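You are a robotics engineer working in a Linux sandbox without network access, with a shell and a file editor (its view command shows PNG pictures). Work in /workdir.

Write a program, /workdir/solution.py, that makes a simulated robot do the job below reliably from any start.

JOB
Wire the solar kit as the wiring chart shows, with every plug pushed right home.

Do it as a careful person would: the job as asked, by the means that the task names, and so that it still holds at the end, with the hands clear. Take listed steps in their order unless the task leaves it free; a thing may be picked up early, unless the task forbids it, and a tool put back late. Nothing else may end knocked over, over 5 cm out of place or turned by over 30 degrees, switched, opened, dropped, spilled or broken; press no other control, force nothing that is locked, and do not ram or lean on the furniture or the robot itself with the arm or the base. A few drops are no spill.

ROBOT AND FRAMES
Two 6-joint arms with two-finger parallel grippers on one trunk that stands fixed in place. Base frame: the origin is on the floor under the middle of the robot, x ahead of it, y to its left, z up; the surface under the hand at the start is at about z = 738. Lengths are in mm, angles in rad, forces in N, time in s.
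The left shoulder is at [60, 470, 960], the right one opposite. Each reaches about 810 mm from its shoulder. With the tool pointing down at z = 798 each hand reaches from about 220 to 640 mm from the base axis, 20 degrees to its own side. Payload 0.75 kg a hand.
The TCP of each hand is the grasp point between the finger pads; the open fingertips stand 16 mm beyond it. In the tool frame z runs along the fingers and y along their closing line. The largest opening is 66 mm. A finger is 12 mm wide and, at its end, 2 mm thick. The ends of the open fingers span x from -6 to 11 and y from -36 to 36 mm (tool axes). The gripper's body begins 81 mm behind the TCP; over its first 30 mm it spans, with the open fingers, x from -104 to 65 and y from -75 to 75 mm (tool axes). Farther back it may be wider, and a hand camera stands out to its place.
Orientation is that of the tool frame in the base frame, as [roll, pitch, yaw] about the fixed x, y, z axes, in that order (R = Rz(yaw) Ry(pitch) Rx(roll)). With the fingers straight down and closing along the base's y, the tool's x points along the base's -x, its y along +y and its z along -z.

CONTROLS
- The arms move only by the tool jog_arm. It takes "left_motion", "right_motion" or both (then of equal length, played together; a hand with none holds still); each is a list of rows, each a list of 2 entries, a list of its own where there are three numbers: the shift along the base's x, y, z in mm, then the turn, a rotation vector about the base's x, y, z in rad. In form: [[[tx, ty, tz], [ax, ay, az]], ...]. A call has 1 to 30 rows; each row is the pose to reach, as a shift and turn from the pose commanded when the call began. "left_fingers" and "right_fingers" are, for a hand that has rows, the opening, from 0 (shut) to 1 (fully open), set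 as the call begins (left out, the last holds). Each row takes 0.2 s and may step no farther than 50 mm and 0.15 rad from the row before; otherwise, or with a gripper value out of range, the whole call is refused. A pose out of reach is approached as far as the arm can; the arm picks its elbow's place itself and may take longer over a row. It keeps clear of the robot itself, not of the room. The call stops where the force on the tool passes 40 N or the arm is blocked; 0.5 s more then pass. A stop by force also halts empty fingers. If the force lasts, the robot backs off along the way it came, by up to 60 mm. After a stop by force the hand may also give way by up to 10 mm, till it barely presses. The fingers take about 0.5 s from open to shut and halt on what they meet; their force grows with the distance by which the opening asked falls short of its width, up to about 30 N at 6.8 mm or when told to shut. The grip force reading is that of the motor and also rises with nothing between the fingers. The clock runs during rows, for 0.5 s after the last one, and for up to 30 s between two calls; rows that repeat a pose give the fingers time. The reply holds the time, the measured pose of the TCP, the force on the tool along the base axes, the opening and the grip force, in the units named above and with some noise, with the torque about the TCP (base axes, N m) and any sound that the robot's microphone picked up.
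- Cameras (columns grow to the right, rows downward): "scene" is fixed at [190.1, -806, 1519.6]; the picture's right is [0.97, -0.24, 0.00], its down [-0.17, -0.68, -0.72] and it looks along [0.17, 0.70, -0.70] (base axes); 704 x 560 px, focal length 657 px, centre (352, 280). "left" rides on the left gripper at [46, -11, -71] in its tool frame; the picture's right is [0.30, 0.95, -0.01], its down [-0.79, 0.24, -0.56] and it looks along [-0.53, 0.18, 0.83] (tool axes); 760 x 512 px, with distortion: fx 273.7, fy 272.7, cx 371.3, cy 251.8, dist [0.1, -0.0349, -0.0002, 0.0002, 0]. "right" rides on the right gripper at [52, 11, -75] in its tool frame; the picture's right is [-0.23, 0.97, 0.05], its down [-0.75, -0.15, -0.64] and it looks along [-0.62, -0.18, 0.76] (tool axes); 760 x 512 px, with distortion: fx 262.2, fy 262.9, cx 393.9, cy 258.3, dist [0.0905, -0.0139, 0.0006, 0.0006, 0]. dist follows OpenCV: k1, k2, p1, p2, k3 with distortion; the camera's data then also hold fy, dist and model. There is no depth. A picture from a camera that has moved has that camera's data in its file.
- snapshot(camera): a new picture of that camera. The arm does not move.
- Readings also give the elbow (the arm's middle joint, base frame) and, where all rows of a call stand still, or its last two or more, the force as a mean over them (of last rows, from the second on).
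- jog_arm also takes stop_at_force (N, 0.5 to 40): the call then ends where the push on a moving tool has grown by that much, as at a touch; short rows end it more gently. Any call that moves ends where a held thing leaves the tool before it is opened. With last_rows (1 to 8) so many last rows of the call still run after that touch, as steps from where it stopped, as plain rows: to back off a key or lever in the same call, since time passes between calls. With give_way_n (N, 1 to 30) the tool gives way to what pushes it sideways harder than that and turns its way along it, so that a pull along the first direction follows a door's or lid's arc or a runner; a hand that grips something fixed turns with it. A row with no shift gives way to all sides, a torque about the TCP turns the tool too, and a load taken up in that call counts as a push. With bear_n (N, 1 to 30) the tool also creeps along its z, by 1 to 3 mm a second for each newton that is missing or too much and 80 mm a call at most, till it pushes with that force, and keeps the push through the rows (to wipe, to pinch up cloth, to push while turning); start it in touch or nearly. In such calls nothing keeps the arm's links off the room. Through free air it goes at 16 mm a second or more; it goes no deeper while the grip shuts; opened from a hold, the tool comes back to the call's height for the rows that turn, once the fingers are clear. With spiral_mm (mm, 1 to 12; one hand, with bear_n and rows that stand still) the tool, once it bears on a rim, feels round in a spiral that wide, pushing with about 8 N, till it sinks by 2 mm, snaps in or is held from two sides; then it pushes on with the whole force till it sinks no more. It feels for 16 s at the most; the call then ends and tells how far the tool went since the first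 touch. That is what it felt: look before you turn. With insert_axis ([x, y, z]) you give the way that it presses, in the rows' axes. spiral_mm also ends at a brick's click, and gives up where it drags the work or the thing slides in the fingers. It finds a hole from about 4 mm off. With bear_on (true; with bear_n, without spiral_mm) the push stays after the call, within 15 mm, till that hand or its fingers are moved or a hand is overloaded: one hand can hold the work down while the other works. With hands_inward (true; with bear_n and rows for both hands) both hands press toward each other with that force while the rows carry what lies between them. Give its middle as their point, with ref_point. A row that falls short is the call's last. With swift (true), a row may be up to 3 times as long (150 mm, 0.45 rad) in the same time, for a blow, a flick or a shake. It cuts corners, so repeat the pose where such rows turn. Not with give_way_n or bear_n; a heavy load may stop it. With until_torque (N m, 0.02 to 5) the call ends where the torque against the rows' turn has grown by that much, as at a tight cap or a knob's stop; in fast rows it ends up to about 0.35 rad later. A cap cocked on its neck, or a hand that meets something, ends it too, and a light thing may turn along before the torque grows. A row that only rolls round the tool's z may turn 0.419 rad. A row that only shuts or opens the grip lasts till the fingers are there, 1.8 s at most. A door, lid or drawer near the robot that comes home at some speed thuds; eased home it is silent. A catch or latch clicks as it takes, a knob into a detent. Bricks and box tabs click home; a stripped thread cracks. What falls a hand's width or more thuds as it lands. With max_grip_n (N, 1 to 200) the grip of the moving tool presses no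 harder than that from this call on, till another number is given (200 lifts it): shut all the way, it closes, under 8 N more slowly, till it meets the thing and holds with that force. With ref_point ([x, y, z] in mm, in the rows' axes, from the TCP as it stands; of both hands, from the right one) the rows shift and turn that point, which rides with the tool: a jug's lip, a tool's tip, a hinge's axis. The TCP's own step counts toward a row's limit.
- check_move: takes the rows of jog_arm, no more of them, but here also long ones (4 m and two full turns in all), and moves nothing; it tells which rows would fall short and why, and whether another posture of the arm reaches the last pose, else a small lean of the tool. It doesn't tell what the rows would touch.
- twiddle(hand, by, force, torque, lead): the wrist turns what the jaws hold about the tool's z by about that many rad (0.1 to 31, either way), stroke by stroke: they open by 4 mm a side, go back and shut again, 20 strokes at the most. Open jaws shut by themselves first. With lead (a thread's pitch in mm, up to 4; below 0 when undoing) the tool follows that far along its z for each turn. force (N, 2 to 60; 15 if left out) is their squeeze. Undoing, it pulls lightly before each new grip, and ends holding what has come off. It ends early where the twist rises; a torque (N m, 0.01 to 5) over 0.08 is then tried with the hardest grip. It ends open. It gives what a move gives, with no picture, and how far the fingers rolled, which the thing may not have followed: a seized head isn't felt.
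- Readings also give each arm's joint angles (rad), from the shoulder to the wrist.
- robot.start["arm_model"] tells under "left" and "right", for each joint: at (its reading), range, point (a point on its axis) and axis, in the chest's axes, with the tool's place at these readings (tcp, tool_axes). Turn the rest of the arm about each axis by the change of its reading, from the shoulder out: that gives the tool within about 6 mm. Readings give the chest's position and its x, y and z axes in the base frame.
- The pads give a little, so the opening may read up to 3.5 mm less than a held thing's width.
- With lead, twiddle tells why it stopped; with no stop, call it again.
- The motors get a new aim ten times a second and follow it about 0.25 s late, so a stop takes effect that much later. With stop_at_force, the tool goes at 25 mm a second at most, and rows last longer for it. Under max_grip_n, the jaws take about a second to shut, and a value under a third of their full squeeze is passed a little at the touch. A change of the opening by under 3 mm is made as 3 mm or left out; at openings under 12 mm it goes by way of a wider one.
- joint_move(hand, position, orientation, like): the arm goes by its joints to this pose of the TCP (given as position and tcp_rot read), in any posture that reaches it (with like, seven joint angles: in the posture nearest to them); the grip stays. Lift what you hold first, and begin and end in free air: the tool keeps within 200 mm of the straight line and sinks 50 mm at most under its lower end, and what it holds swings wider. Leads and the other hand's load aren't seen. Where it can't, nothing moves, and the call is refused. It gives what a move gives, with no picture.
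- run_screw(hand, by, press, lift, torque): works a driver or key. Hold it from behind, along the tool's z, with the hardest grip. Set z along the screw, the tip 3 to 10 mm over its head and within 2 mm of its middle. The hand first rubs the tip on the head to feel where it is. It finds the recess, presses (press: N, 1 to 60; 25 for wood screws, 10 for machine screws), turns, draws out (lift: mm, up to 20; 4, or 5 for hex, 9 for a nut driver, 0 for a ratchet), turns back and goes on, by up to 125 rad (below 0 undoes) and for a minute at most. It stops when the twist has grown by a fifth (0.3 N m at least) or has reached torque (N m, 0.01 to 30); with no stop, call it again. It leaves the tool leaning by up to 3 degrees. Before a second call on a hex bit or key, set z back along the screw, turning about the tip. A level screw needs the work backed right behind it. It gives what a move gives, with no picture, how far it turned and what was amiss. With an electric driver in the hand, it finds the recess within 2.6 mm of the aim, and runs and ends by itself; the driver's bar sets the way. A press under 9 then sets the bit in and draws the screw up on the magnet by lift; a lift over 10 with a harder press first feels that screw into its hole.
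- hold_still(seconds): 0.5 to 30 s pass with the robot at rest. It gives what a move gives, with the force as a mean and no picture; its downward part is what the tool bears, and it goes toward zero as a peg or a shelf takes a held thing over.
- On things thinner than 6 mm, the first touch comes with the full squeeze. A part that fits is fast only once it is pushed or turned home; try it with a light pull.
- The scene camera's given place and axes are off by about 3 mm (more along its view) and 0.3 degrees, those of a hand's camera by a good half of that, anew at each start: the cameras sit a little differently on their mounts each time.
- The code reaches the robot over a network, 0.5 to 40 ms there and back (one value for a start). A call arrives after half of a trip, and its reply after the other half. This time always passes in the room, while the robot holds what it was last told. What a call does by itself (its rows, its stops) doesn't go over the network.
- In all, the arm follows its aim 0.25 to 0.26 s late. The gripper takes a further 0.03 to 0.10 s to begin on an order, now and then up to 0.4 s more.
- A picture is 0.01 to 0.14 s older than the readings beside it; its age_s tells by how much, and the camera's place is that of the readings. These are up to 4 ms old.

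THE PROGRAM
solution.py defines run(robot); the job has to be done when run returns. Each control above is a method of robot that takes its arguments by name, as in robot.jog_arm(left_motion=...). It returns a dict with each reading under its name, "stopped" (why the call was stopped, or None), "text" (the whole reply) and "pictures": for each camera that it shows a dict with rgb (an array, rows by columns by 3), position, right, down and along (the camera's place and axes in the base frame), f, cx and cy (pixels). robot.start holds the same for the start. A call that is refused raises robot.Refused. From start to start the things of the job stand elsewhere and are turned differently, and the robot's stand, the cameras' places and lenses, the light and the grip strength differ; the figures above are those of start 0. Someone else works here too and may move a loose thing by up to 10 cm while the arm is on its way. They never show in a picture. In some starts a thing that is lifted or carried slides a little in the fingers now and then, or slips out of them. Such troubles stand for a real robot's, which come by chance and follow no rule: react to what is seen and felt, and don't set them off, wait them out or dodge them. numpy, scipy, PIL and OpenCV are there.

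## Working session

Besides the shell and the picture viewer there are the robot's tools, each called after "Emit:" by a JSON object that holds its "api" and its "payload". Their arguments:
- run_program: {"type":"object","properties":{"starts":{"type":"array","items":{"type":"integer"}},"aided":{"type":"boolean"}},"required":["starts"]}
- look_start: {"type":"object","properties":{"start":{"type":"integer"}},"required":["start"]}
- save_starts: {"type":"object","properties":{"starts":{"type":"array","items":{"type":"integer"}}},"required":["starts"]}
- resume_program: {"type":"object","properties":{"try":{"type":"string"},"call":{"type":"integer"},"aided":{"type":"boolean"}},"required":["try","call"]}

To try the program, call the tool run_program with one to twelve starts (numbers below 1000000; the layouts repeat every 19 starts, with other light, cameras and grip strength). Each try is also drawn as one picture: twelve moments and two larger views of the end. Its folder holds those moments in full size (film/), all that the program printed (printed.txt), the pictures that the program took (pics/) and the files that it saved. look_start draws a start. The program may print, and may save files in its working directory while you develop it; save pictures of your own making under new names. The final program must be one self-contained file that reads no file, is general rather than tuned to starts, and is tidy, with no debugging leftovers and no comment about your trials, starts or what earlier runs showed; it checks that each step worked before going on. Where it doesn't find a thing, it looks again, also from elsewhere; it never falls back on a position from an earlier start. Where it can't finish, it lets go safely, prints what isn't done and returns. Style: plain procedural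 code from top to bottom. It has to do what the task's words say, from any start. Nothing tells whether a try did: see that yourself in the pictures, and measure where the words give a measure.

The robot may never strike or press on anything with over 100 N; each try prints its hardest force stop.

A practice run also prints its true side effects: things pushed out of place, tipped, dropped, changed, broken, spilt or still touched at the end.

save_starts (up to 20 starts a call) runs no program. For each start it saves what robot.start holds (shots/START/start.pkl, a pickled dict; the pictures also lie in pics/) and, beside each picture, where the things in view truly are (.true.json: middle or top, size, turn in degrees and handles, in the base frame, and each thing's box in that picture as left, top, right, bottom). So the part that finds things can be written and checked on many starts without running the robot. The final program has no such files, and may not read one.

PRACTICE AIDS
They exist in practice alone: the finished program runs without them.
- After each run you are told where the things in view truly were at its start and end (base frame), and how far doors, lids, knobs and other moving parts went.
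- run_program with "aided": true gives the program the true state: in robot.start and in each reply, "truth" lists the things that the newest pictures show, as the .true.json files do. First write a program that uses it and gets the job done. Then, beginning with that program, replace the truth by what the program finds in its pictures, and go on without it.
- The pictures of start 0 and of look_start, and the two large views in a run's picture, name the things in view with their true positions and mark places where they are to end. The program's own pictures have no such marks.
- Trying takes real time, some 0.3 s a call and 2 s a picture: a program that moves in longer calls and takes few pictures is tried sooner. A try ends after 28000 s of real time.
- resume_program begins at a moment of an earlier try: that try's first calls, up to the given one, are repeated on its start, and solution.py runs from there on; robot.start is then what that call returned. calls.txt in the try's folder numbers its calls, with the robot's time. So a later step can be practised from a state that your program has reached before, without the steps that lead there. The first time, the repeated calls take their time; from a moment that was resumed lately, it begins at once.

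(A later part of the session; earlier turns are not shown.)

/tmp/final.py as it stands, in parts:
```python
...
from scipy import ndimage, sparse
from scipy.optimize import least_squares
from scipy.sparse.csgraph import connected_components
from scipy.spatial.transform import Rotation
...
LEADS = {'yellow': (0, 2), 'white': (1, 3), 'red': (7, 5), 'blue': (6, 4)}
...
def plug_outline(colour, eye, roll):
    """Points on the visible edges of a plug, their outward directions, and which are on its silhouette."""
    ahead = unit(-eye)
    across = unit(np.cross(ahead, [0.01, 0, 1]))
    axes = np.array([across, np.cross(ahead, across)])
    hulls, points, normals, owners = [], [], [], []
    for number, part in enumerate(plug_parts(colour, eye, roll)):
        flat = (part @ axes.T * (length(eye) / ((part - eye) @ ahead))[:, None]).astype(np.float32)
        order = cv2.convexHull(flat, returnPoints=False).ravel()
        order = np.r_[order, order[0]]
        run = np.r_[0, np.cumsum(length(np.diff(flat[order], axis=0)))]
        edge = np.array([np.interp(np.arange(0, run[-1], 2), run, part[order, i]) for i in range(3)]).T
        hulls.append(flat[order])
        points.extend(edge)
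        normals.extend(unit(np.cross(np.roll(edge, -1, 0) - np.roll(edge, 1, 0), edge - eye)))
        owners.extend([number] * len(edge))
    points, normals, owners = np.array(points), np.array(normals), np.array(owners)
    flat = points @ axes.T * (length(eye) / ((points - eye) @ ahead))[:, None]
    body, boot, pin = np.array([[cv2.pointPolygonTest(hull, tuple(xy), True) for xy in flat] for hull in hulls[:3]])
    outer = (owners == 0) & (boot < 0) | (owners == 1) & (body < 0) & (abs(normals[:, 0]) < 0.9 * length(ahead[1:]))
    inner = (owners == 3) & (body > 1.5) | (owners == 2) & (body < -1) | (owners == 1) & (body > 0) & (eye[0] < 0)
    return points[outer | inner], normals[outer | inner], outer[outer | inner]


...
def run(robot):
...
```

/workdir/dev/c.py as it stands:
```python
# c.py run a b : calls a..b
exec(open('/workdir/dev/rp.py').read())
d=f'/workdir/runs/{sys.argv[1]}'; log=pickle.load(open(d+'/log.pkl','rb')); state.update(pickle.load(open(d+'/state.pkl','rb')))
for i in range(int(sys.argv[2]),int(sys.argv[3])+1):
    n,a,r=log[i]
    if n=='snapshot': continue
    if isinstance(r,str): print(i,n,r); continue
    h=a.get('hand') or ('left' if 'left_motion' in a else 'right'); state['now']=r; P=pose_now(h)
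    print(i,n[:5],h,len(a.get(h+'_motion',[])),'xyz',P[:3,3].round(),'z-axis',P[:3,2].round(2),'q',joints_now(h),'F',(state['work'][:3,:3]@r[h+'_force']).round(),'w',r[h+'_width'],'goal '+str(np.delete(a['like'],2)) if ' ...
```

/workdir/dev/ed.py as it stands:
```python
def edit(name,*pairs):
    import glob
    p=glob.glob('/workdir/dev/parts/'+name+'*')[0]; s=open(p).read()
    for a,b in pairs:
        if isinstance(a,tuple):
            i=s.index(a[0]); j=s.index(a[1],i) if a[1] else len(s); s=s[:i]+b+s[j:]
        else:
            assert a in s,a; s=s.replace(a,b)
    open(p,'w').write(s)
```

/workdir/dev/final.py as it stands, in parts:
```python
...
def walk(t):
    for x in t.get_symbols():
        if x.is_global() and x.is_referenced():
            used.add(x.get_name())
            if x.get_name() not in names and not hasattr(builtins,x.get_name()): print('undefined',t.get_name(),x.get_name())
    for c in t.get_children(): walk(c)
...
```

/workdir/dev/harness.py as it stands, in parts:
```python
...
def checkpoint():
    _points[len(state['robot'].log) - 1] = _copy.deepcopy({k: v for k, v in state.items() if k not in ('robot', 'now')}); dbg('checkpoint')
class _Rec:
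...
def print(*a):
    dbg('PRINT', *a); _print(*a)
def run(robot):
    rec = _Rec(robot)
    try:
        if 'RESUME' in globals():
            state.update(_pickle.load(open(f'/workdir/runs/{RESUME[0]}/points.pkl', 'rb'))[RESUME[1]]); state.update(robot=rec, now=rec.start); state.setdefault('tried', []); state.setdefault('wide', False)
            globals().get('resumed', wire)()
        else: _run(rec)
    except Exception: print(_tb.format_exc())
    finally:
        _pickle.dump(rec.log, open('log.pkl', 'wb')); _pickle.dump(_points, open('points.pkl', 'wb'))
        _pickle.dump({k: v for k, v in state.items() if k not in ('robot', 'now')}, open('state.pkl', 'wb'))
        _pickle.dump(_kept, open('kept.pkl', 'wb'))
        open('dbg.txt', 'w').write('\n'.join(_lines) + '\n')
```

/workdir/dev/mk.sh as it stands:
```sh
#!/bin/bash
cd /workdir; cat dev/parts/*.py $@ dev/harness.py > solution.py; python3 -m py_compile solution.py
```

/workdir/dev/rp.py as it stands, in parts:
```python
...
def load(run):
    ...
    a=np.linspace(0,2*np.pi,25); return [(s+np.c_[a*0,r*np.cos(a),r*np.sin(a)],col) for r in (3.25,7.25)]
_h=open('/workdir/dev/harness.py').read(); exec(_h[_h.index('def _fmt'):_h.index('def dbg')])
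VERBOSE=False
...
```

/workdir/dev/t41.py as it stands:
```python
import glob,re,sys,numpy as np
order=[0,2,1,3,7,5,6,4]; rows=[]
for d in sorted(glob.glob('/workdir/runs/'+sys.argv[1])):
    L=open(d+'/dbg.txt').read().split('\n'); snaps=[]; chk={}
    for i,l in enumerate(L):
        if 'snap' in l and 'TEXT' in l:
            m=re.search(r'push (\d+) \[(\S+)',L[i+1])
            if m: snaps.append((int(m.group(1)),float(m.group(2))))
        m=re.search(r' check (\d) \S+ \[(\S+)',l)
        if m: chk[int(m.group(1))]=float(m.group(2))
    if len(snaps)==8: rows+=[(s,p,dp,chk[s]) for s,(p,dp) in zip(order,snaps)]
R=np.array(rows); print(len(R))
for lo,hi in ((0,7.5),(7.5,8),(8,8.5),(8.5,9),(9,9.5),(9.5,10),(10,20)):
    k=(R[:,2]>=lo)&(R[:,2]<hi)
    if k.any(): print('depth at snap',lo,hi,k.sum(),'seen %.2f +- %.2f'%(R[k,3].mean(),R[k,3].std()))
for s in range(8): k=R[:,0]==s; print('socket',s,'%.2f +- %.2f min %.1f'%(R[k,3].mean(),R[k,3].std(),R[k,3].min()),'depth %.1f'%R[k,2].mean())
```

```bash
cd /workdir && cat > /tmp/e4.py <<'E'
exec(open('/workdir/dev/ed.py').read())
edit('10',("from scipy.optimize import least_squares\n",""))
edit('30',("        run = np.r_[0, np.cumsum","        walk = np.r_[0, np.cumsum"),("np.arange(0, run[-1], 2), run,","np.arange(0, walk[-1], 2), walk,"),
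("body, boot, pin = np.array([[cv2.pointPolygonTest(hull, tuple(xy), True) for xy in flat] for hull in hulls[:3]])","body, boot = np.array([[cv2.pointPolygonTest(hull, tuple(point), True) for point in flat] for hull in hulls[:2]])"))
p='/workdir/dev/harness.py'; s=open(p).read()
s=s.replace("('robot', 'now')","('robot', 'now', 'troubles')").replace("state.update(robot=rec, now=rec.start)","state.update(robot=rec, now=rec.start, troubles=(RuntimeError, ValueError, rec.Refused))")
open(p,'w').write(s)
E
python3 /tmp/e4.py; python3 dev/final.py /tmp/final.py; dev/mk.sh; cat dev/rp.py | head -30
cat > /tmp/cmp.py <<'E'
import glob,sys,pickle,numpy as np,time
sys.argv=['x']
exec(open('/workdir/dev/rp.py').read())
V,T,log=load('033_start152')
old={'dbg':lambda *a:0}; exec(''.join(open(p).read() for p in sorted(glob.glob('/workdir/dev/parts_v5/*.py'))),old)
new={}; exec(open('/tmp/final.py').read(),new)
views=[v for v in V if v['pose'][2,3]>200 and 60<v['call']<75][-3:]
print([v['call'] for v in views])
for m in (old,new):
    m['state'].update(state); m['state'].update(plugged=set(),chance=np.random.default_rng(0),tried=[])
    t=m['table_maps'](views,(-170,0),(380,1140))
    for c in LEADS:
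        P=m['find_plugs'](views,t,c,0.7); s=m['choose_step'](t,P,c); h=m['choose_haul'](t,c); w=s and m['choose_tow'](t,s)
        f=lambda s: s and (s['grip'],s['plug'][:2,3].round(2).tolist(),s.get('spot',np.eye(4))[:2,3].round(2).tolist())
        print(c,[p[:2,3].round(2).tolist() for p in P],f(s),f(h),f(w))
E
python3 /tmp/cmp.py
```

```text
unused globals {'run'}
1505 lines; long: []
import glob,pickle,os,json,sys
for _f in sorted(glob.glob('/workdir/dev/parts/*.py')): exec(compile(open(_f).read(),_f,'exec'))
np.set_printoptions(precision=2,suppress=True,linewidth=200)
time.sleep=lambda s:None
class _Fake:
    def snapshot(s,camera): return s.reply
def load(run):
    d=glob.glob(f'/workdir/runs/{run}')[0]
    log=pickle.load(open(d+'/log.pkl','rb')); state.clear(); state.update(pickle.load(open(d+'/state.pkl','rb')))
    pics=[p for p in sorted(glob.glob(d+'/pics/*.png'),key=lambda p:int(os.path.basename(p).split('_')[0])) if not os.path.basename(p).startswith('000')]
    state['robot']=_Fake(); V=[]; k=0; T={}
    for i,(n,a,r) in enumerate(log):
        if isinstance(r,str): continue
        if n=='snapshot':
            c=a['camera']; p=pics[k]; k+=1
            if c=='scene': continue
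            r['pictures'][c]['rgb']=cv2.imread(p)[...,::-1]
            state['robot'].reply=r; v=look(c); v['call']=i; v['truth']=r.get('truth'); v['time']=state['now']['time']; V.append(v)
            for t in r.get('truth') or []: T[(t['name'],tuple(t['centre']))]=t
        elif 'left_position' in r: state['now']=r
    return V,[T[k] for k in sorted(T)],log
def sheet(ims,n,path,q=90):
    ims=list(ims)
    while len(ims)%n: ims.append(np.zeros_like(ims[0]))
    cv2.imwrite(path,np.vstack([np.hstack(ims[i:i+n]) for i in range(0,len(ims),n)])[...,::-1],[1,q])
SURVEYS=sorted([os.path.basename(p) for p in glob.glob('/workdir/runs/00[89]_*')],key=lambda s:int(s.split('start')[1]))
def zoom(v,centre,half=50,k=6,lines=(),flip=True):
    c=np.round(project(v,centre)).astype(int)
    M=np.array([[k,0,-(c[0]-half)*k],[0,k,-(c[1]-half)*k]],float)
    im=cv2.warpAffine(v['rgb'],M,(2*half*k,2*half*k),flags=cv2.INTER_CUBIC)
[67, 69, 71]
yellow [[-70.68, 97.05], [-107.46, 174.08]] (('left', 45, -3.0, 0), [-107.46, 174.08], [0.0, 0.0]) (('right', 0, -55.0, 3.141592653589793), [-232.0, 138.0], [-102.73, 61.92]) (('left', 0, -55.0, 0), [-90.11, 190.39], [-140.0, 100.0])
white [[-60.29, -266.66]] (('right', 45, -3.0, 0), [-60.29, -266.66], [-140.0, -20.0]) (('right', 0, -55.0, 3.141592653589793), [-166.13, -76.0], [-113.15, 64.33]) (('right', 0, -55.0, 3.141592653589793), [-37.87, -284.0], [-160.0, -80.0])
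red [[-103.68, -73.87], [-84.13, -103.52]] (('right', 45, -3.0, 0), [-84.13, -103.52], [0.0, 0.0]) (('right', 0, -55.0, 3.141592653589793), [-174.63, -92.24], [-104.75, -88.09]) (('right', 0, -55.0, 0), [-57.87, -101.26], [-140.0, -160.0])
blue [[-61.96, 372.32], [-74.35, 328.9]] (('left', 10, -23.0, 3.141592653589793), [-74.35, 328.9], [-140.0, 80.0]) (('left', -30, -55.0, 3.141592653589793), [-260.89, 347.89], [-215.33, 247.77]) (('left', 0, -55.0, 0), [-56.0, 331.5], [-120.0, 260.0])
yellow [[-70.68, 97.05], [-107.46, 174.08]] (('left', 45, -3.0, 0), [-107.46, 174.08], [0.0, 0.0]) (('right', 0, -55.0, 3.141592653589793), [-232.0, 138.0], [-102.73, 61.92]) (('left', 0, -55.0, 0), [-90.11, 190.39], [-140.0, 100.0])
white [[-60.29, -266.66]] (('right', 45, -3.0, 0), [-60.29, -266.66], [-140.0, -20.0]) (('right', 0, -55.0, 3.141592653589793), [-166.13, -76.0], [-113.15, 64.33]) (('right', 0, -55.0, 3.141592653589793), [-37.87, -284.0], [-160.0, -80.0])
red [[-103.68, -73.87], [-84.13, -103.52]] (('right', 45, -3.0, 0), [-84.13, -103.52], [0.0, 0.0]) (('right', 0, -55.0, 3.141592653589793), [-174.63, -92.24], [-104.75, -88.09]) (('right', 0, -55.0, 0), [-57.87, -101.26], [-140.0, -160.0])
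blue [[-61.96, 372.32], [-74.35, 328.9]] (('left', 10, -23.0, 3.141592653589793), [-74.35, 328.9], [-140.0, 80.0]) (('left', -30, -55.0, 3.141592653589793), [-260.89, 347.89], [-215.33, 247.77]) (('left', 0, -55.0, 0), [-56.0, 331.5], [-120.0, 260.0])
```

Emit:
{"api": "run_program", "payload": {"starts": [160,161,162,163,164,165,166,167,168,171]}}

```text
start 160: the program ran to its end; ended at 762 s after 403 calls; force stops 0; side effects: none; picture: runs/035_start160/film.png
truly, at the start (base frame, mm): yellow lead middle [257.0, -59.0, 733.0]; yellow plug middle [371.0, 33.0, 738.0], turned -60.0 degrees; yellow plug middle [366.0, -75.0, 738.0], turned -64.0 degrees; white lead middle [335.0, -465.0, 734.0]; white plug middle [409.0, -447.0, 738.0], turned -113.0 degrees; white plug middle [481.0, -526.0, 738.0], turned -103.0 degrees; blue lead middle [260.0, 186.0, 733.0]; blue plug middle [369.0, 190.0, 738.0], turned -106.0 degrees; blue plug middle [361.0, 85.0, 738.0], turned -118.0 degrees; red lead middle [335.0, -207.0, 734.0]; red plug middle [479.0, -232.0, 738.0], turned -141.0 degrees; red plug middle [389.0, -256.0, 738.0], turned -83.0 degrees
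truly, at the end (base frame, mm): yellow lead middle [451.0, 89.0, 746.0]; yellow plug middle [549.0, 253.0, 772.0], turned -92.0 degrees; yellow plug middle [534.0, -81.0, 772.0], turned -93.0 degrees; white lead middle [427.0, -11.0, 746.0]; white plug middle [542.0, 93.0, 772.0], turned -92.0 degrees; white plug middle [532.0, -131.0, 772.0], turned -92.0 degrees; blue lead middle [415.0, -288.0, 746.0]; blue plug middle [529.0, -181.0, 773.0], turned -93.0 degrees; blue plug middle [519.0, -406.0, 772.0], turned -93.0 degrees; red lead middle [429.0, -397.0, 745.0]; red plug middle [527.0, -231.0, 772.0], turned -92.0 degrees; red plug middle [511.0, -565.0, 772.0], turned -94.0 degrees
All eight plugs are home.

start 161: the program ran to its end; ended at 791 s after 439 calls; force stops 0; side effects: none; picture: runs/035_start161/film.png
truly, at the start (base frame, mm): yellow lead middle [295.0, 14.0, 742.0]; yellow plug middle [357.0, 137.0, 745.0], turned -37.0 degrees; yellow plug middle [418.0, 40.0, 745.0], turned -73.0 degrees; white lead middle [411.0, -323.0, 741.0]; white plug middle [502.0, -300.0, 745.0], turned -88.0 degrees; white plug middle [542.0, -366.0, 745.0], turned -100.0 degrees; blue lead middle [298.0, 322.0, 741.0]; blue plug middle [384.0, 388.0, 745.0], turned -105.0 degrees; blue plug middle [399.0, 349.0, 745.0], turned -39.0 degrees; red lead middle [301.0, -29.0, 741.0]; red plug middle [427.0, -37.0, 745.0], turned -116.0 degrees; red plug middle [383.0, -126.0, 745.0], turned -116.0 degrees
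truly, at the end (base frame, mm): yellow lead middle [368.0, 234.0, 759.0]; yellow plug middle [480.0, 94.0, 779.0], turned 97.0 degrees; yellow plug middle [430.0, 424.0, 778.0], turned -81.0 degrees; white lead middle [361.0, 141.0, 753.0]; white plug middle [454.0, 266.0, 779.0], turned -80.0 degrees; white plug middle [488.0, 44.0, 779.0], turned -82.0 degrees; blue lead middle [401.0, -136.0, 753.0]; blue plug middle [496.0, -6.0, 779.0], turned -80.0 degrees; blue plug middle [530.0, -228.0, 779.0], turned -81.0 degrees; red lead middle [441.0, -222.0, 757.0]; red plug middle [553.0, -386.0, 778.0], turned -82.0 degrees; red plug middle [503.0, -55.0, 779.0], turned 99.0 degrees
All eight plugs are home.

start 162: the program ran to its end; ended at 833 s after 468 calls; force stops 0; side effects: none; picture: runs/035_start162/film.png
truly, at the start (base frame, mm): yellow lead middle [294.0, 91.0, 736.0]; yellow plug middle [371.0, 142.0, 739.0], turned -106.0 degrees; yellow plug middle [431.0, 87.0, 739.0], turned -64.0 degrees; white lead middle [420.0, -298.0, 737.0]; white plug middle [548.0, -288.0, 739.0], turned -106.0 degrees; white plug middle [516.0, -380.0, 739.0], turned -109.0 degrees; blue lead middle [321.0, 311.0, 736.0]; blue plug middle [402.0, 464.0, 739.0], turned -19.0 degrees; blue plug middle [417.0, 297.0, 739.0], turned -52.0 degrees; red lead middle [398.0, -133.0, 736.0]; red plug middle [525.0, -119.0, 739.0], turned -107.0 degrees; red plug middle [491.0, -208.0, 740.0], turned -95.0 degrees
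truly, at the end (base frame, mm): yellow lead middle [385.0, 253.0, 754.0]; yellow plug middle [509.0, 118.0, 773.0], turned 102.0 degrees; yellow plug middle [436.0, 444.0, 773.0], turned -77.0 degrees; white lead middle [393.0, 144.0, 746.0]; white plug middle [471.0, 288.0, 773.0], turned -77.0 degrees; white plug middle [520.0, 69.0, 773.0], turned -77.0 degrees; blue lead middle [447.0, -110.0, 747.0]; blue plug middle [531.0, 20.0, 774.0], turned -77.0 degrees; blue plug middle [580.0, -200.0, 773.0], turned -77.0 degrees; red lead middle [491.0, -211.0, 748.0]; red plug middle [615.0, -356.0, 773.0], turned 102.0 degrees; red plug middle [542.0, -29.0, 774.0], turned 103.0 degrees
All eight plugs are home.

start 163: the program ran to its end; ended at 761 s after 410 calls; force stops 0; side effects: none; picture: runs/035_start163/film.png
truly, at the start (base frame, mm): yellow lead middle [365.0, 39.0, 735.0]; yellow plug middle [477.0, 120.0, 738.0], turned -53.0 degrees; yellow plug middle [423.0, 62.0, 738.0], turned -3.0 degrees; white lead middle [332.0, -293.0, 735.0]; white plug middle [437.0, -204.0, 738.0], turned -115.0 degrees; white plug middle [452.0, -395.0, 738.0], turned -82.0 degrees; blue lead middle [445.0, 434.0, 735.0]; blue plug middle [533.0, 420.0, 738.0], turned -163.0 degrees; blue plug middle [503.0, 281.0, 738.0], turned -167.0 degrees; red lead middle [287.0, -206.0, 735.0]; red plug middle [419.0, -85.0, 738.0], turned -49.0 degrees; red plug middle [366.0, -253.0, 738.0], turned -69.0 degrees
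truly, at the end (base frame, mm): yellow lead middle [451.0, 215.0, 746.0]; yellow plug middle [548.0, 368.0, 772.0], turned -92.0 degrees; yellow plug middle [530.0, 34.0, 772.0], turned -94.0 degrees; white lead middle [438.0, 72.0, 756.0]; white plug middle [539.0, 208.0, 772.0], turned -93.0 degrees; white plug middle [528.0, -15.0, 772.0], turned 68.0 degrees; blue lead middle [474.0, -204.0, 755.0]; blue plug middle [525.0, -66.0, 773.0], turned 87.0 degrees; blue plug middle [513.0, -291.0, 772.0], turned -92.0 degrees; red lead middle [424.0, -281.0, 745.0]; red plug middle [522.0, -116.0, 772.0], turned -92.0 degrees; red plug middle [505.0, -450.0, 772.0], turned -94.0 degrees
All eight plugs are home.

start 164: the program ran to its end; ended at 826 s after 474 calls; force stops 0; side effects: none; picture: runs/035_start164/film.png
truly, at the start (base frame, mm): yellow lead middle [304.0, 116.0, 751.0]; yellow plug middle [375.0, 203.0, 754.0], turned -42.0 degrees; yellow plug middle [449.0, 103.0, 754.0], turned -91.0 degrees; white lead middle [314.0, -311.0, 754.0]; white plug middle [440.0, -266.0, 755.0], turned -97.0 degrees; white plug middle [419.0, -415.0, 754.0], turned -108.0 degrees; blue lead middle [343.0, 318.0, 751.0]; blue plug middle [422.0, 371.0, 754.0], turned -83.0 degrees; blue plug middle [465.0, 350.0, 754.0], turned -63.0 degrees; red lead middle [326.0, -210.0, 753.0]; red plug middle [376.0, -161.0, 754.0], turned -69.0 degrees; red plug middle [480.0, -182.0, 754.0], turned -111.0 degrees; wiring chart middle [742.0, -11.0, 873.0], turned -91.0 degrees
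truly, at the end (base frame, mm): yellow lead middle [375.0, 234.0, 762.0]; yellow plug middle [464.0, 403.0, 788.0], turned -88.0 degrees; yellow plug middle [468.0, 68.0, 789.0], turned -90.0 degrees; white lead middle [356.0, 136.0, 764.0]; white plug middle [465.0, 243.0, 788.0], turned -89.0 degrees; white plug middle [468.0, 18.0, 789.0], turned -89.0 degrees; blue lead middle [398.0, -121.0, 773.0]; blue plug middle [469.0, -32.0, 789.0], turned 91.0 degrees; blue plug middle [471.0, -256.0, 788.0], turned -91.0 degrees; red lead middle [387.0, -232.0, 772.0]; red plug middle [473.0, -416.0, 788.0], turned -91.0 degrees; red plug middle [468.0, -83.0, 788.0], turned 95.0 degrees
Trying again: the fingers caught a lead that is fast
All eight plugs are home.

start 165: the program ran to its end; ended at 764 s after 412 calls; force stops 0; side effects: none; picture: runs/035_start165/film.png
truly, at the start (base frame, mm): yellow lead middle [290.0, -51.0, 734.0]; yellow plug middle [323.0, 112.0, 737.0], turned -12.0 degrees; yellow plug middle [366.0, -17.0, 737.0], turned -23.0 degrees; white lead middle [300.0, -390.0, 736.0]; white plug middle [408.0, -307.0, 739.0], turned -69.0 degrees; white plug middle [398.0, -434.0, 737.0], turned -103.0 degrees; blue lead middle [254.0, 78.0, 734.0]; blue plug middle [359.0, 94.0, 738.0], turned -73.0 degrees; blue plug middle [371.0, 19.0, 737.0], turned -102.0 degrees; red lead middle [323.0, -253.0, 734.0]; red plug middle [388.0, -152.0, 737.0], turned -66.0 degrees; red plug middle [459.0, -242.0, 737.0], turned -85.0 degrees; wiring chart middle [745.0, -134.0, 872.0], turned -88.0 degrees
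truly, at the end (base frame, mm): yellow lead middle [359.0, 120.0, 747.0]; yellow plug middle [444.0, 289.0, 771.0], turned -86.0 degrees; yellow plug middle [460.0, -45.0, 772.0], turned -88.0 degrees; white lead middle [349.0, 1.0, 753.0]; white plug middle [463.0, -95.0, 771.0], turned 93.0 degrees; white plug middle [452.0, 130.0, 771.0], turned -70.0 degrees; blue lead middle [414.0, -219.0, 766.0]; blue plug middle [476.0, -370.0, 771.0], turned -87.0 degrees; blue plug middle [465.0, -145.0, 772.0], turned -87.0 degrees; red lead middle [386.0, -368.0, 744.0]; red plug middle [467.0, -195.0, 771.0], turned -87.0 degrees; red plug middle [483.0, -530.0, 771.0], turned -88.0 degrees
All eight plugs are home.

start 166: the program ran to its end; ended at 757 s after 410 calls; force stops 0; side effects: none; picture: runs/035_start166/film.png
truly, at the start (base frame, mm): yellow lead middle [321.0, 111.0, 734.0]; yellow plug middle [398.0, 131.0, 738.0], turned -140.0 degrees; yellow plug middle [449.0, -2.0, 738.0], turned -131.0 degrees; white lead middle [406.0, -468.0, 734.0]; white plug middle [519.0, -440.0, 738.0], turned -94.0 degrees; white plug middle [509.0, -478.0, 738.0], turned -54.0 degrees; blue lead middle [294.0, 190.0, 735.0]; blue plug middle [347.0, 337.0, 738.0], turned -19.0 degrees; blue plug middle [344.0, 238.0, 738.0], turned -7.0 degrees; red lead middle [257.0, -176.0, 734.0]; red plug middle [337.0, -53.0, 738.0], turned -19.0 degrees; red plug middle [346.0, -164.0, 738.0], turned -38.0 degrees
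truly, at the end (base frame, mm): yellow lead middle [419.0, 172.0, 745.0]; yellow plug middle [504.0, 341.0, 772.0], turned -87.0 degrees; yellow plug middle [514.0, 6.0, 772.0], turned -88.0 degrees; white lead middle [402.0, 67.0, 746.0]; white plug middle [509.0, 181.0, 772.0], turned -88.0 degrees; white plug middle [516.0, -44.0, 772.0], turned -87.0 degrees; blue lead middle [410.0, -217.0, 746.0]; blue plug middle [517.0, -94.0, 772.0], turned -87.0 degrees; blue plug middle [524.0, -319.0, 772.0], turned -88.0 degrees; red lead middle [436.0, -316.0, 744.0]; red plug middle [518.0, -144.0, 772.0], turned -88.0 degrees; red plug middle [529.0, -478.0, 772.0], turned -89.0 degrees
All eight plugs are home.

start 167: the program ran to its end; ended at 756 s after 396 calls; force stops 0; side effects: none; picture: runs/035_start167/film.png
truly, at the start (base frame, mm): yellow lead middle [310.0, -13.0, 743.0]; yellow plug middle [362.0, 99.0, 744.0], turned -36.0 degrees; yellow plug middle [406.0, 10.0, 745.0], turned -57.0 degrees; white lead middle [340.0, -247.0, 742.0]; white plug middle [507.0, -230.0, 744.0], turned -117.0 degrees; white plug middle [376.0, -383.0, 744.0], turned -137.0 degrees; blue lead middle [364.0, 437.0, 741.0]; blue plug middle [495.0, 392.0, 744.0], turned -103.0 degrees; blue plug middle [425.0, 378.0, 744.0], turned -112.0 degrees; red lead middle [343.0, -107.0, 742.0]; red plug middle [434.0, -91.0, 745.0], turned -119.0 degrees; red plug middle [473.0, -140.0, 744.0], turned -95.0 degrees
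truly, at the end (base frame, mm): yellow lead middle [446.0, 236.0, 754.0]; yellow plug middle [518.0, 420.0, 779.0], turned -86.0 degrees; yellow plug middle [534.0, 86.0, 778.0], turned -87.0 degrees; white lead middle [421.0, 132.0, 755.0]; white plug middle [526.0, 260.0, 778.0], turned -87.0 degrees; white plug middle [537.0, 36.0, 779.0], turned -87.0 degrees; blue lead middle [431.0, -121.0, 757.0]; blue plug middle [550.0, -239.0, 778.0], turned -70.0 degrees; blue plug middle [539.0, -14.0, 778.0], turned 93.0 degrees; red lead middle [460.0, -238.0, 751.0]; red plug middle [541.0, -64.0, 779.0], turned -87.0 degrees; red plug middle [558.0, -398.0, 778.0], turned -88.0 degrees
All eight plugs are home.

start 168: the program ran to its end; ended at 897 s after 463 calls; force stops 0; side effects: none; picture: runs/035_start168/film.png
truly, at the start (base frame, mm): yellow lead middle [428.0, 138.0, 734.0]; yellow plug middle [552.0, 217.0, 737.0], turned -85.0 degrees; yellow plug middle [535.0, 74.0, 737.0], turned -58.0 degrees; white lead middle [328.0, -420.0, 737.0]; white plug middle [446.0, -370.0, 738.0], turned -55.0 degrees; white plug middle [388.0, -371.0, 737.0], turned -40.0 degrees; blue lead middle [454.0, 351.0, 734.0]; blue plug middle [572.0, 322.0, 737.0], turned -85.0 degrees; blue plug middle [519.0, 285.0, 737.0], turned -105.0 degrees; red lead middle [338.0, -209.0, 734.0]; red plug middle [481.0, -141.0, 737.0], turned -96.0 degrees; red plug middle [422.0, -268.0, 737.0], turned -77.0 degrees
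truly, at the end (base frame, mm): yellow lead middle [490.0, 209.0, 756.0]; yellow plug middle [606.0, 346.0, 772.0], turned -99.0 degrees; yellow plug middle [548.0, 17.0, 771.0], turned -103.0 degrees; white lead middle [450.0, 102.0, 747.0]; white plug middle [579.0, 188.0, 771.0], turned -99.0 degrees; white plug middle [540.0, -33.0, 772.0], turned -100.0 degrees; blue lead middle [408.0, -168.0, 746.0]; blue plug middle [531.0, -83.0, 772.0], turned -100.0 degrees; blue plug middle [493.0, -304.0, 771.0], turned -100.0 degrees; red lead middle [405.0, -284.0, 745.0]; red plug middle [465.0, -461.0, 771.0], turned -101.0 degrees
All eight plugs are home.

start 171: the program ran to its end; ended at 841 s after 438 calls; force stops 0; side effects: none; picture: runs/035_start171/film.png
truly, at the start (base frame, mm): yellow lead middle [305.0, -41.0, 740.0]; yellow plug middle [366.0, 77.0, 744.0], turned -40.0 degrees; yellow plug middle [409.0, 4.0, 744.0], turned -39.0 degrees; white lead middle [351.0, -279.0, 741.0]; white plug middle [476.0, -261.0, 744.0], turned -105.0 degrees; white plug middle [451.0, -357.0, 744.0], turned -105.0 degrees; blue lead middle [276.0, 271.0, 740.0]; blue plug middle [394.0, 278.0, 744.0], turned -96.0 degrees; blue plug middle [385.0, 234.0, 744.0], turned -87.0 degrees; red lead middle [297.0, -223.0, 742.0]; red plug middle [391.0, -168.0, 744.0], turned -73.0 degrees; red plug middle [414.0, -198.0, 744.0], turned -61.0 degrees
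truly, at the end (base frame, mm): yellow lead middle [360.0, 147.0, 753.0]; yellow plug middle [437.0, 320.0, 778.0], turned -84.0 degrees; yellow plug middle [466.0, -13.0, 778.0], turned -86.0 degrees; white lead middle [352.0, 25.0, 755.0]; white plug middle [471.0, -63.0, 778.0], turned 95.0 degrees; white plug middle [451.0, 161.0, 778.0], turned 95.0 degrees; blue lead middle [385.0, -206.0, 763.0]; blue plug middle [475.0, -113.0, 778.0], turned 96.0 degrees; blue plug middle [495.0, -337.0, 778.0], turned -85.0 degrees; red lead middle [405.0, -339.0, 752.0]; red plug middle [480.0, -163.0, 778.0], turned -84.0 degrees; red plug middle [509.0, -496.0, 778.0], turned -86.0 degrees
All eight plugs are home.
```

```bash
cd /workdir && python3 dev/st.py '035_*'; grep -h " check " runs/035_*/dbg.txt | awk '{print $5, $6}' | tr -d '[' | sort -k2 -n | awk 'NR<=4{print} {a[NR]=$0} END{print "...", a[NR], NR}'; grep " check " runs/035_start168/dbg.txt
```

```text
035_start160  y^+ y+ w>^ w^+ w+ r^+ r+ b>^ b^+ b~+ OK
035_start161  y^+ y+ w>^ w^+ w+ r^+ r+ b>[w6] b^[ih#381 0.5 12°]+ b+ OK
035_start162  y^+ y+ w>^ w^+ w+ r^+ r+ b>[TOW#318][w7] b> b^+10 b+ OK
035_start163  y^+ y+ w>^[thud#147] w^+ w[ih#203 0.49 10°]+ r^+ r+ b>^ b^+ b+ OK
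035_start164  y^+ y+ w>^ w^+ w+ r^+ r+ b>^ b^+ b[TOW#376][w3] b[#409 the fingers caught a lead that is fast] b[ih#443 0.64 -12°]+ OK
035_start165  y[thud#72]^+ y> y+ w>^ w^+ w+ r^+ r+ b[TOW#322][w6] b^+ b+ OK
035_start166  y^+ y+ w>^ w^+ w[TOW#197][w3] w+ r^+ r+ b>^ b^+ b+ OK
035_start167  y^+ y+ w>^ w^+ w+ r^+ r+ b>[TOW#304][w3] b^[ih#337 0.57 -13°]+ b+ OK
035_start168  y^+ y+ w>^ w^+ w w+ r^+ r+ b>^ b^[ih#374 0.65 -14°] b^+ b+ OK
035_start171  y^+ y+ w>^ w^[ih#178 0.59 -9°] w^+ w+ r^+ r+ b>^ b^+ b+ OK
pokes [ 0  0 75  4  0  0  0  0  0  0  1] push {9: 19, 13: 45, 17: 15, 20: 1}
0.88 -2.0
0.68 -1.9
0.90 -1.9
0.93 -1.9
... 0.24 5.4 88
#463 t897 check 0 0.88 [-0.4 0.5 0.0] False
#463 t897 check 2 0.89 [-1.0 0.7 0.0] False
#463 t897 check 1 0.79 [-0.2 -0.4 0.0] False
#463 t897 check 3 0.85 [0.7 0.3 0.0] False
#463 t897 check 7 0.79 [0.0 0.6 0.0] False
#463 t897 check 5 0.80 [-0.1 -0.5 0.0] False
#463 t897 check 6 0.80 [0.3 0.7 0.0] False
#463 t897 check 4 0.88 [1.3 0.0 0.0] False
```

View /workdir/runs/035_start168/film.png

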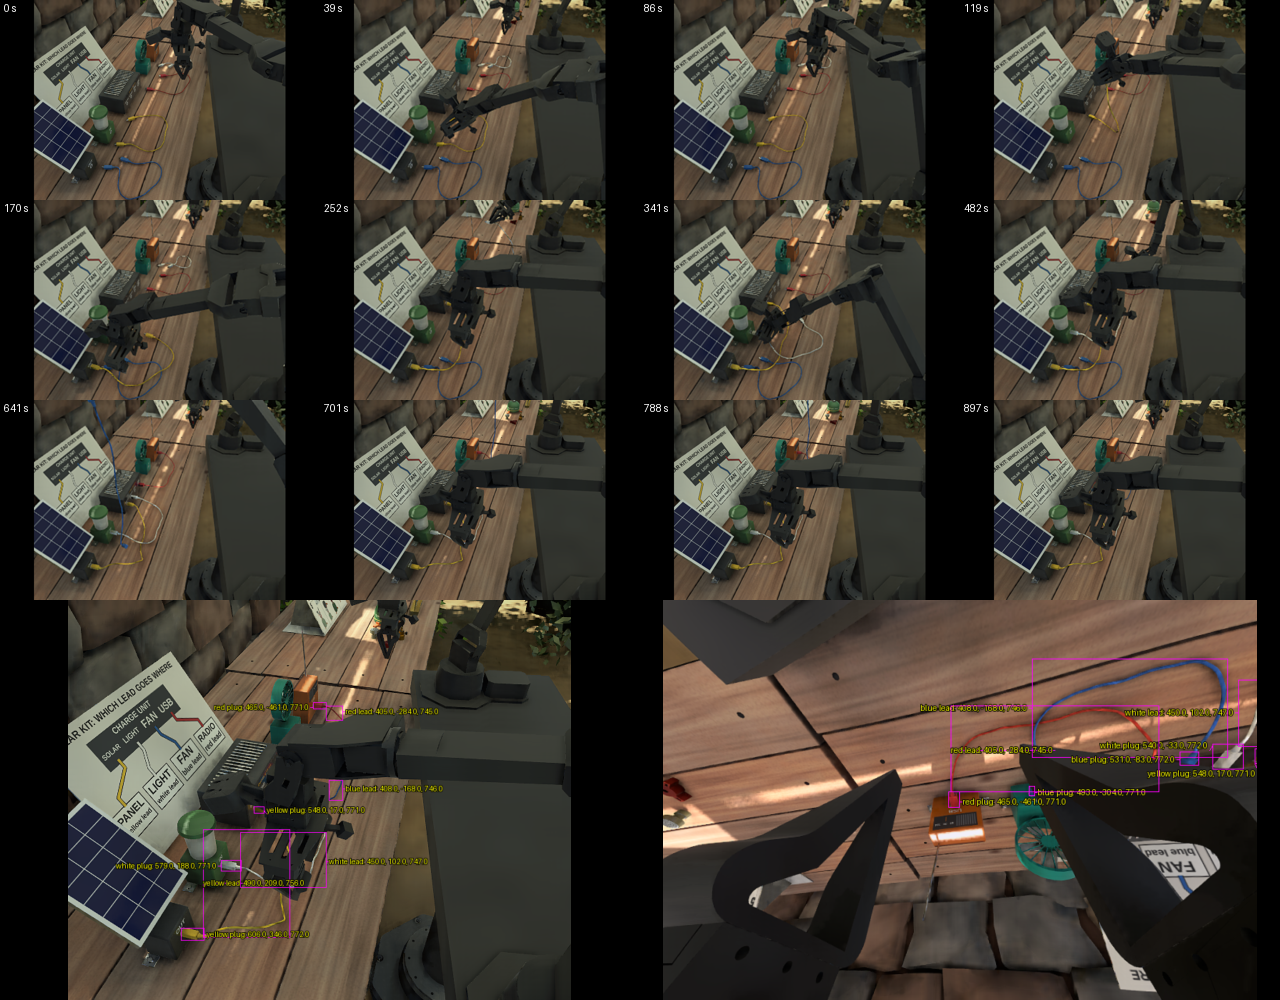

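```bash
cd /workdir && python3 dev/c.py 035_start163 140 153 | cut -c1-150; python3 dev/c.py 035_start165 68 78 | cut -c1-150; cat dev/sc.py; grep -h thud runs/03[23]_*/dbg.txt runs/028_*/dbg.txt | wc -l; python3 dev/t41.py '035_*' 2>&1 | tail -15
```

```text
140 jog_a right 4 xyz [-131. -152.   73.] z-axis [ 0.66 -0.26 -0.71] q [ 1.    0.58  1.87 -1.1   0.94  2.29] F [ 1.  2. -2.] w 11.8 
141 jog_a right 13 xyz [-106. -234.  299.] z-axis [ 0.69  0.43 -0.58] q [ 0.5  -0.26  2.24  0.02  0.24  0.03] F [ 2.  2. -0.] w 11.8 
142 jog_a right 10 xyz [-107. -235.  598.] z-axis [ 0.69  0.43 -0.58] q [ 0.5  -0.14  1.07 -0.01  1.29  0.04] F [-3. -1. -4.] w 11.8 
143 jog_a right 4 xyz [ -92. -275.  588.] z-axis [ 0.74  0.36 -0.58] q [ 0.4  -0.19  1.16 -0.01  1.24  0.04] F [2. 2. 2.] w 11.8 
145 jog_a right 4 xyz [ -92. -276.  508.] z-axis [ 0.74  0.35 -0.58] q [ 0.4  -0.32  1.57 -0.01  0.96  0.05] F [2. 1. 2.] w 11.8 
146 jog_a right 7 xyz [-194. -316.  340.] z-axis [ 0.73  0.37 -0.58] q [ 0.42 -0.74  2.42  0.    0.53  0.04] F [1. 0. 1.] w 11.8 
147 jog_a right 14 xyz [-197.   41.   79.] z-axis [ 0.71  0.   -0.71] q [ 1.27  0.83  1.34 -0.96  1.02  1.93] F [-1. -3.  0.] w 11.8 
148 jog_a right 7 xyz [-171.   40.   19.] z-axis [ 0.71 -0.   -0.71] q [ 1.22  0.98  1.27 -1.03  0.95  1.98] F [-1. -3.  2.] w 11.8 
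149 jog_a right 2 xyz [-171.   41.   19.] z-axis [ 0.71 -0.   -0.7 ] q [ 1.22  0.98  1.26 -1.03  0.95  1.98] F [-2. -3.  2.] w 25.9 
150 jog_a right 4 xyz [-202.   43.   74.] z-axis [ 0.71  0.   -0.7 ] q [ 1.28  0.84  1.34 -0.98  1.03  1.96] F [ 1.  3. -2.] w 25.9 
151 joint right 0 xyz [-205.   42.  137.] z-axis [-0.   -0.01 -1.  ] q [ 1.04  0.85  0.88 -0.02  1.45  0.06] F [-1. -2. -1.] w 25.9 
152 jog_a right 2 xyz [-205.   43.  137.] z-axis [-0.01 -0.01 -1.  ] q [ 1.04  0.85  0.88 -0.01  1.45  0.06] F [ 0.  0. -0.] w 65.8 
153 joint right 0 xyz [-217.  -27.  266.] z-axis [ 0.05  0.   -1.  ] q [ 1.02  0.47  1.12 -0.05  1.56  1.1 ] F [2. 4. 1.] w 65.8 
68 jog_a left 4 xyz [-147.  227.   37.] z-axis [ 0.18  0.68 -0.71] q [ 1.16  1.1   0.96 -0.52  1.76  2.55] F [ 2. -5. -2.] w 27.0 
69 jog_a left 4 xyz [-147.  229.   21.] z-axis [ 0.18  0.68 -0.71] q [ 1.15  1.13  0.95 -0.51  1.74  2.56] F [-2.  3.  6.] w 27.0 
70 jog_a left 2 xyz [-147.  229.   21.] z-axis [ 0.17  0.68 -0.71] q [ 1.15  1.13  0.95 -0.51  1.74  2.57] F [-4.  3.  6.] w 11.9 
71 jog_a left 4 xyz [-155.  202.   69.] z-axis [ 0.18  0.68 -0.71] q [ 1.19  1.14  0.77 -0.52  1.91  2.51] F [-1.  3. -1.] w 11.9 
72 jog_a left 24 xyz [-127.  128.  294.] z-axis [ 0.4  -0.71 -0.58] q [ 1.05  0.18  1.76 -0.13  0.28  0.05] F [ 1. -3. -0.] w 11.9 
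73 jog_a left 10 xyz [-124.  125.  589.] z-axis [ 0.46 -0.81 -0.36] q [ 1.05  0.18  0.89 -0.09  0.89 -0.01] F [ 1. -0. -2.] w 11.9 
74 jog_a left 6 xyz [-86. 257. 587.] z-axis [ 0.54 -0.62 -0.57] q [ 0.85  0.02  0.95 -0.09  1.24 -0.01] F [ 2. -3.  2.] w 11.9 
76 jog_a left 4 xyz [-86. 259. 507.] z-axis [ 0.54 -0.61 -0.58] q [ 0.84 -0.12  1.41 -0.09  0.93 -0.  ] F [ 1. -3.  1.] w 11.9 
77 jog_a left 7 xyz [-191.  294.  336.] z-axis [ 0.45 -0.68 -0.58] q [ 1.   -0.43  2.27 -0.15  0.38  0.07] F [ 1. -1.  1.] w 11.9 
78 jog_a left 14 xyz [-64. 406.  82.] z-axis [ 0.72 -0.01 -0.7 ] q [ 0.8   0.34  2.39  1.19 -0.57 -0.58] F [-0. -1.  0.] w 11.9 
# sc.py run "[calls]" scale : show the pictures of these calls
exec(open('/workdir/dev/rp.py').read())
V,T,log=load(sys.argv[1]+'*' if '_' not in sys.argv[1] else sys.argv[1])
idx=eval(sys.argv[2]); sc=float(sys.argv[3]) if len(sys.argv)>3 else .5
ims=[]
for v in V:
    if v['call'] in idx:
        im=cv2.resize(v['rgb'][::-1,::-1],None,fx=sc,fy=sc,interpolation=cv2.INTER_AREA)
        im=np.ascontiguousarray(im[int(170*sc):])
        cv2.putText(im,f"{v['hand']} #{v['call']} t{v['time']:.0f}",(3,14),0,.5,(0,255,0),1); ims.append(im)
if os.path.exists('/workdir/v/a.jpg'): os.remove('/workdir/v/a.jpg')
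sheet(ims,min(len(ims),int(2/sc+.01)),'/workdir/v/a.jpg')
5
80
depth at snap 7.5 8 6 seen -0.30 +- 0.73
depth at snap 8 8.5 9 seen 0.59 +- 0.85
depth at snap 8.5 9 16 seen -0.21 +- 0.74
depth at snap 9 9.5 21 seen -0.24 +- 0.92
depth at snap 9.5 10 17 seen -0.16 +- 0.79
depth at snap 10 20 11 seen 0.55 +- 0.74
socket 0 -1.16 +- 0.66 min -2.0 depth 9.4
socket 1 -0.05 +- 0.45 min -0.8 depth 9.1
socket 2 -0.21 +- 0.43 min -1.0 depth 9.5
socket 3 0.39 +- 0.47 min -0.1 depth 9.3
socket 4 1.39 +- 0.49 min 0.8 depth 9.5
socket 5 -0.15 +- 0.62 min -1.2 depth 8.9
socket 6 -0.06 +- 0.77 min -1.3 depth 9.2
socket 7 -0.30 +- 0.58 min -1.8 depth 8.8
```

```bash
cd /workdir && python3 dev/final.py solution.py && python3 -m py_compile solution.py && grep -n -i -E "dbg|keep\(|checkpoint|SNAP\b|pickle|open\(|truth|trial|earlier" solution.py | grep -v "'snap'" ; grep -n -E "^\s*#|  # " solution.py; sed -n 1,70p solution.py; cp solution.py dev/final_1.py
```

```text
unused globals {'run'}
1505 lines; long: []
15:# The arms. An arm's error has 6 joint offsets, 3 link lengths, the mount's pose and the camera's pose.
26:# Slices through the gripper, in tool axes: x from, x to, half of the width, z.
33:# Where along a plug the pads take it (its body, its boot or its cable), and how far they are turned against it.
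36:# The x and z of the front top edge of the robot's deck, in the base frame.
39:# Stations of a hand: x, y, z, yaw, tilt and, for looks, the wrist's bend. Here x counts from the robot.
44:# In these, x counts from the sockets.
49:# The kit: its sockets from left to right, and the two that the wiring chart gives to each lead.
52:# Boxes round the devices: their socket, then x, y from the socket and z of the low and the high corner.
65:# How far a plug is likely to be turned and shifted from a first guess, in its own axes.
73:# ---------------------------------------------------------------- geometry
164:# ---------------------------------------------------------------- moving
351:        # The forearm can only be made to roll while the wrist is bent.
400:# ---------------------------------------------------------------- pictures
459:# ---------------------------------------------------------------- calibrating the arms
568:# ---------------------------------------------------------------- finding the table and the sockets
650:# ---------------------------------------------------------------- finding the plugs
875:# ---------------------------------------------------------------- choosing the next step
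1000:    # A plug that is let go swings toward its lead, so the best spots are those where it can also be taken when turned.
1075:# ---------------------------------------------------------------- handling a plug
1299:    # Too wide a hold may be a cable caught with the plug. If it comes twice, the plug is held by its corners.
1306:    # The fan and the radio have their leads' colours, so the plug shows better beside them.
1369:# ---------------------------------------------------------------- the job
1482:        'now': robot.start,                      # the newest readings
1483:        'work': shift(z=-738),                   # from the base frame to the work frame
1484:        'error': dict.fromkeys(SIDE, NO_ERROR),  # how each arm differs from its readings
1485:        'push': 0,                               # the force that the command holds toward the sockets
1487:        'wide': False,                           # whether the last hold was too wide for its plug
1489:        'tried': [],                             # the places where a plug was tried for the next socket
1491:        'close views': [],                       # pictures of plugs that nothing has moved since
1492:        'doubt': 0,                              # how many steps in a row went wrong
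"""Wires the solar kit: each lead goes from its socket on the charge unit to its device.

The hands' cameras calibrate the arms and find the sockets. Then, one plug at a time: find it, pick it up, see how it
sits in the fingers, feel for the hole and push till it snaps. A last look checks that all plugs are home.
The work frame lies on the table, with its y along the sockets and its x into them."""
import contextlib
import time

import cv2
import numpy as np
from scipy import ndimage, sparse
from scipy.sparse.csgraph import connected_components
from scipy.spatial.transform import Rotation

# The arms. An arm's error has 6 joint offsets, 3 link lengths, the mount's pose and the camera's pose.
SIDE = {'left': 1.0, 'right': -1.0}
OTHER = {'left': 'right', 'right': 'left'}
LINKS = np.array([305.85, 300.0, 199.7])
ELBOW_SET = 0.196
WRIST_TO_TOOL = np.array([[0, 0, 1.0], [0, 1, 0], [-1, 0, 0]])
JOINT_LOW = np.array([-2.9, -1.15, 0.55, -2.85, -1.65, -2.85])
JOINT_HIGH = np.array([2.9, 1.19, 2.9, 2.85, 2.0, 2.85])
ERROR_SPREAD = np.r_[0.01, 0.015, 0.015, 0.05, 0.04, 0.05, [2.0] * 3, [0.008] * 3, [5.0] * 3, [0.004] * 3, [2.0] * 3]
NO_ERROR = np.zeros(len(ERROR_SPREAD))
STIFFNESS = np.array([90, 265, 210, 75, 180, 15]) * 1000.0
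# Slices through the gripper, in tool axes: x from, x to, half of the width, z.
GRIPPER_SLICES = [(-2, 7, 16, 16), (-8, 17, 28, -15), (-14, 26, 42, -45), (-30, 40, 60, -78), (-35, 40, 75, -105),
                  (40, 72, 30, -78), (40, 78, 30, -105),
                  (-104, -35, 25, -81), (-104, -35, 25, -125), (-35, 35, 45, -150), (-35, 35, 45, -200)]
GRIPPER = np.array([(x, y, z) for low, high, half, z in GRIPPER_SLICES
                    for x in np.linspace(low, high, 4) for y in np.linspace(-half, half, 6)])
TILTS = (45, 40, 50, 35, 30, 20, 10, 0, -15, -30)
# Where along a plug the pads take it (its body, its boot or its cable), and how far they are turned against it.
BODY, BOOT, CABLE = -3.0, -23.0, -55.0
HOLDS = [(along, back + skew) for along in (BODY, BOOT) for back in (0, np.pi) for skew in (0, 0.4, -0.4)]
# The x and z of the front top edge of the robot's deck, in the base frame.
DECK_CORNER = (190.0, 852.0)

# Stations of a hand: x, y, z, yaw, tilt and, for looks, the wrist's bend. Here x counts from the robot.
ASIDE = (310, 480, 270, 0, 5)
FAR_LOOKS = [(320, 330, 260, 0, 10, 1), (320, 180, 250, -25, 5, 1), (330, 40, 250, 0, 10, 1),
             (350, 30, 160, -30, 35, 1), (340, 150, 160, 15, 35, 1), (330, 330, 170, -40, 25, 1),
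             (320, 450, 200, 10, 10, 1)]
# In these, x counts from the sockets.
PARKING = (-215, 380, 270, 0, 3)
NEAR_LOOKS = [(-110, 240, 110, -30, 30, 1), (-110, 30, 90, 0, 40, 1), (-110, 130, 90, 10, 45, 1),
              (-100, 150, 90, -10, 45, -1), (-100, 280, 90, 0, 50, -1), (-100, 420, 100, 0, 50, -1), (*PARKING, 1)]

# The kit: its sockets from left to right, and the two that the wiring chart gives to each lead.
SOCKET_NAMES = ('panel', 'lamp', 'SOLAR', 'LIGHT', 'FAN', 'USB', 'fan', 'radio')
LEADS = {'yellow': (0, 2), 'white': (1, 3), 'red': (7, 5), 'blue': (6, 4)}
# Boxes round the devices: their socket, then x, y from the socket and z of the low and the high corner.
DEVICES = [(0, (0, -35, -9), (70, 35, 70)), (0, (10, -85, 100), (70, 85, 170)), (0, (60, -85, 105), (130, 85, 230)),
           (1, (0, -38, -9), (72, 38, 170)), (2, (0, -185, -9), (130, 35, 90)), (6, (0, -35, -9), (70, 35, 70)),
           (6, (18, -62, -9), (55, 62, 215)), (7, (0, -58, -9), (50, 58, 110)), (7, (25, -120, 100), (50, 58, 240)),
           (2, (130, -600, -9), (400, 450, 400))]
SOCKET_HEIGHT = 40.0
SOCKET_DEPTH = 10.0
PLUG_WIDTH = {'yellow': 13.0, 'white': 13.0, 'blue': 13.0, 'red': 18.0}
PLUG_HALF_HEIGHT = 5.7
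THINNEST = 1.7
PIN_TIP = 25.0
LEAD_SPAN = 380.0
CELL = 1.5
# How far a plug is likely to be turned and shifted from a first guess, in its own axes.
ON_TABLE = (0, 0, 0.12, 2.5, 2, 0)
IN_HAND = (0.02, 0.08, 0.02, 1.3, 1, 1.5)
IN_SOCKET = (0, 0, 0.02, 3, 1, 0)

state = {}
```

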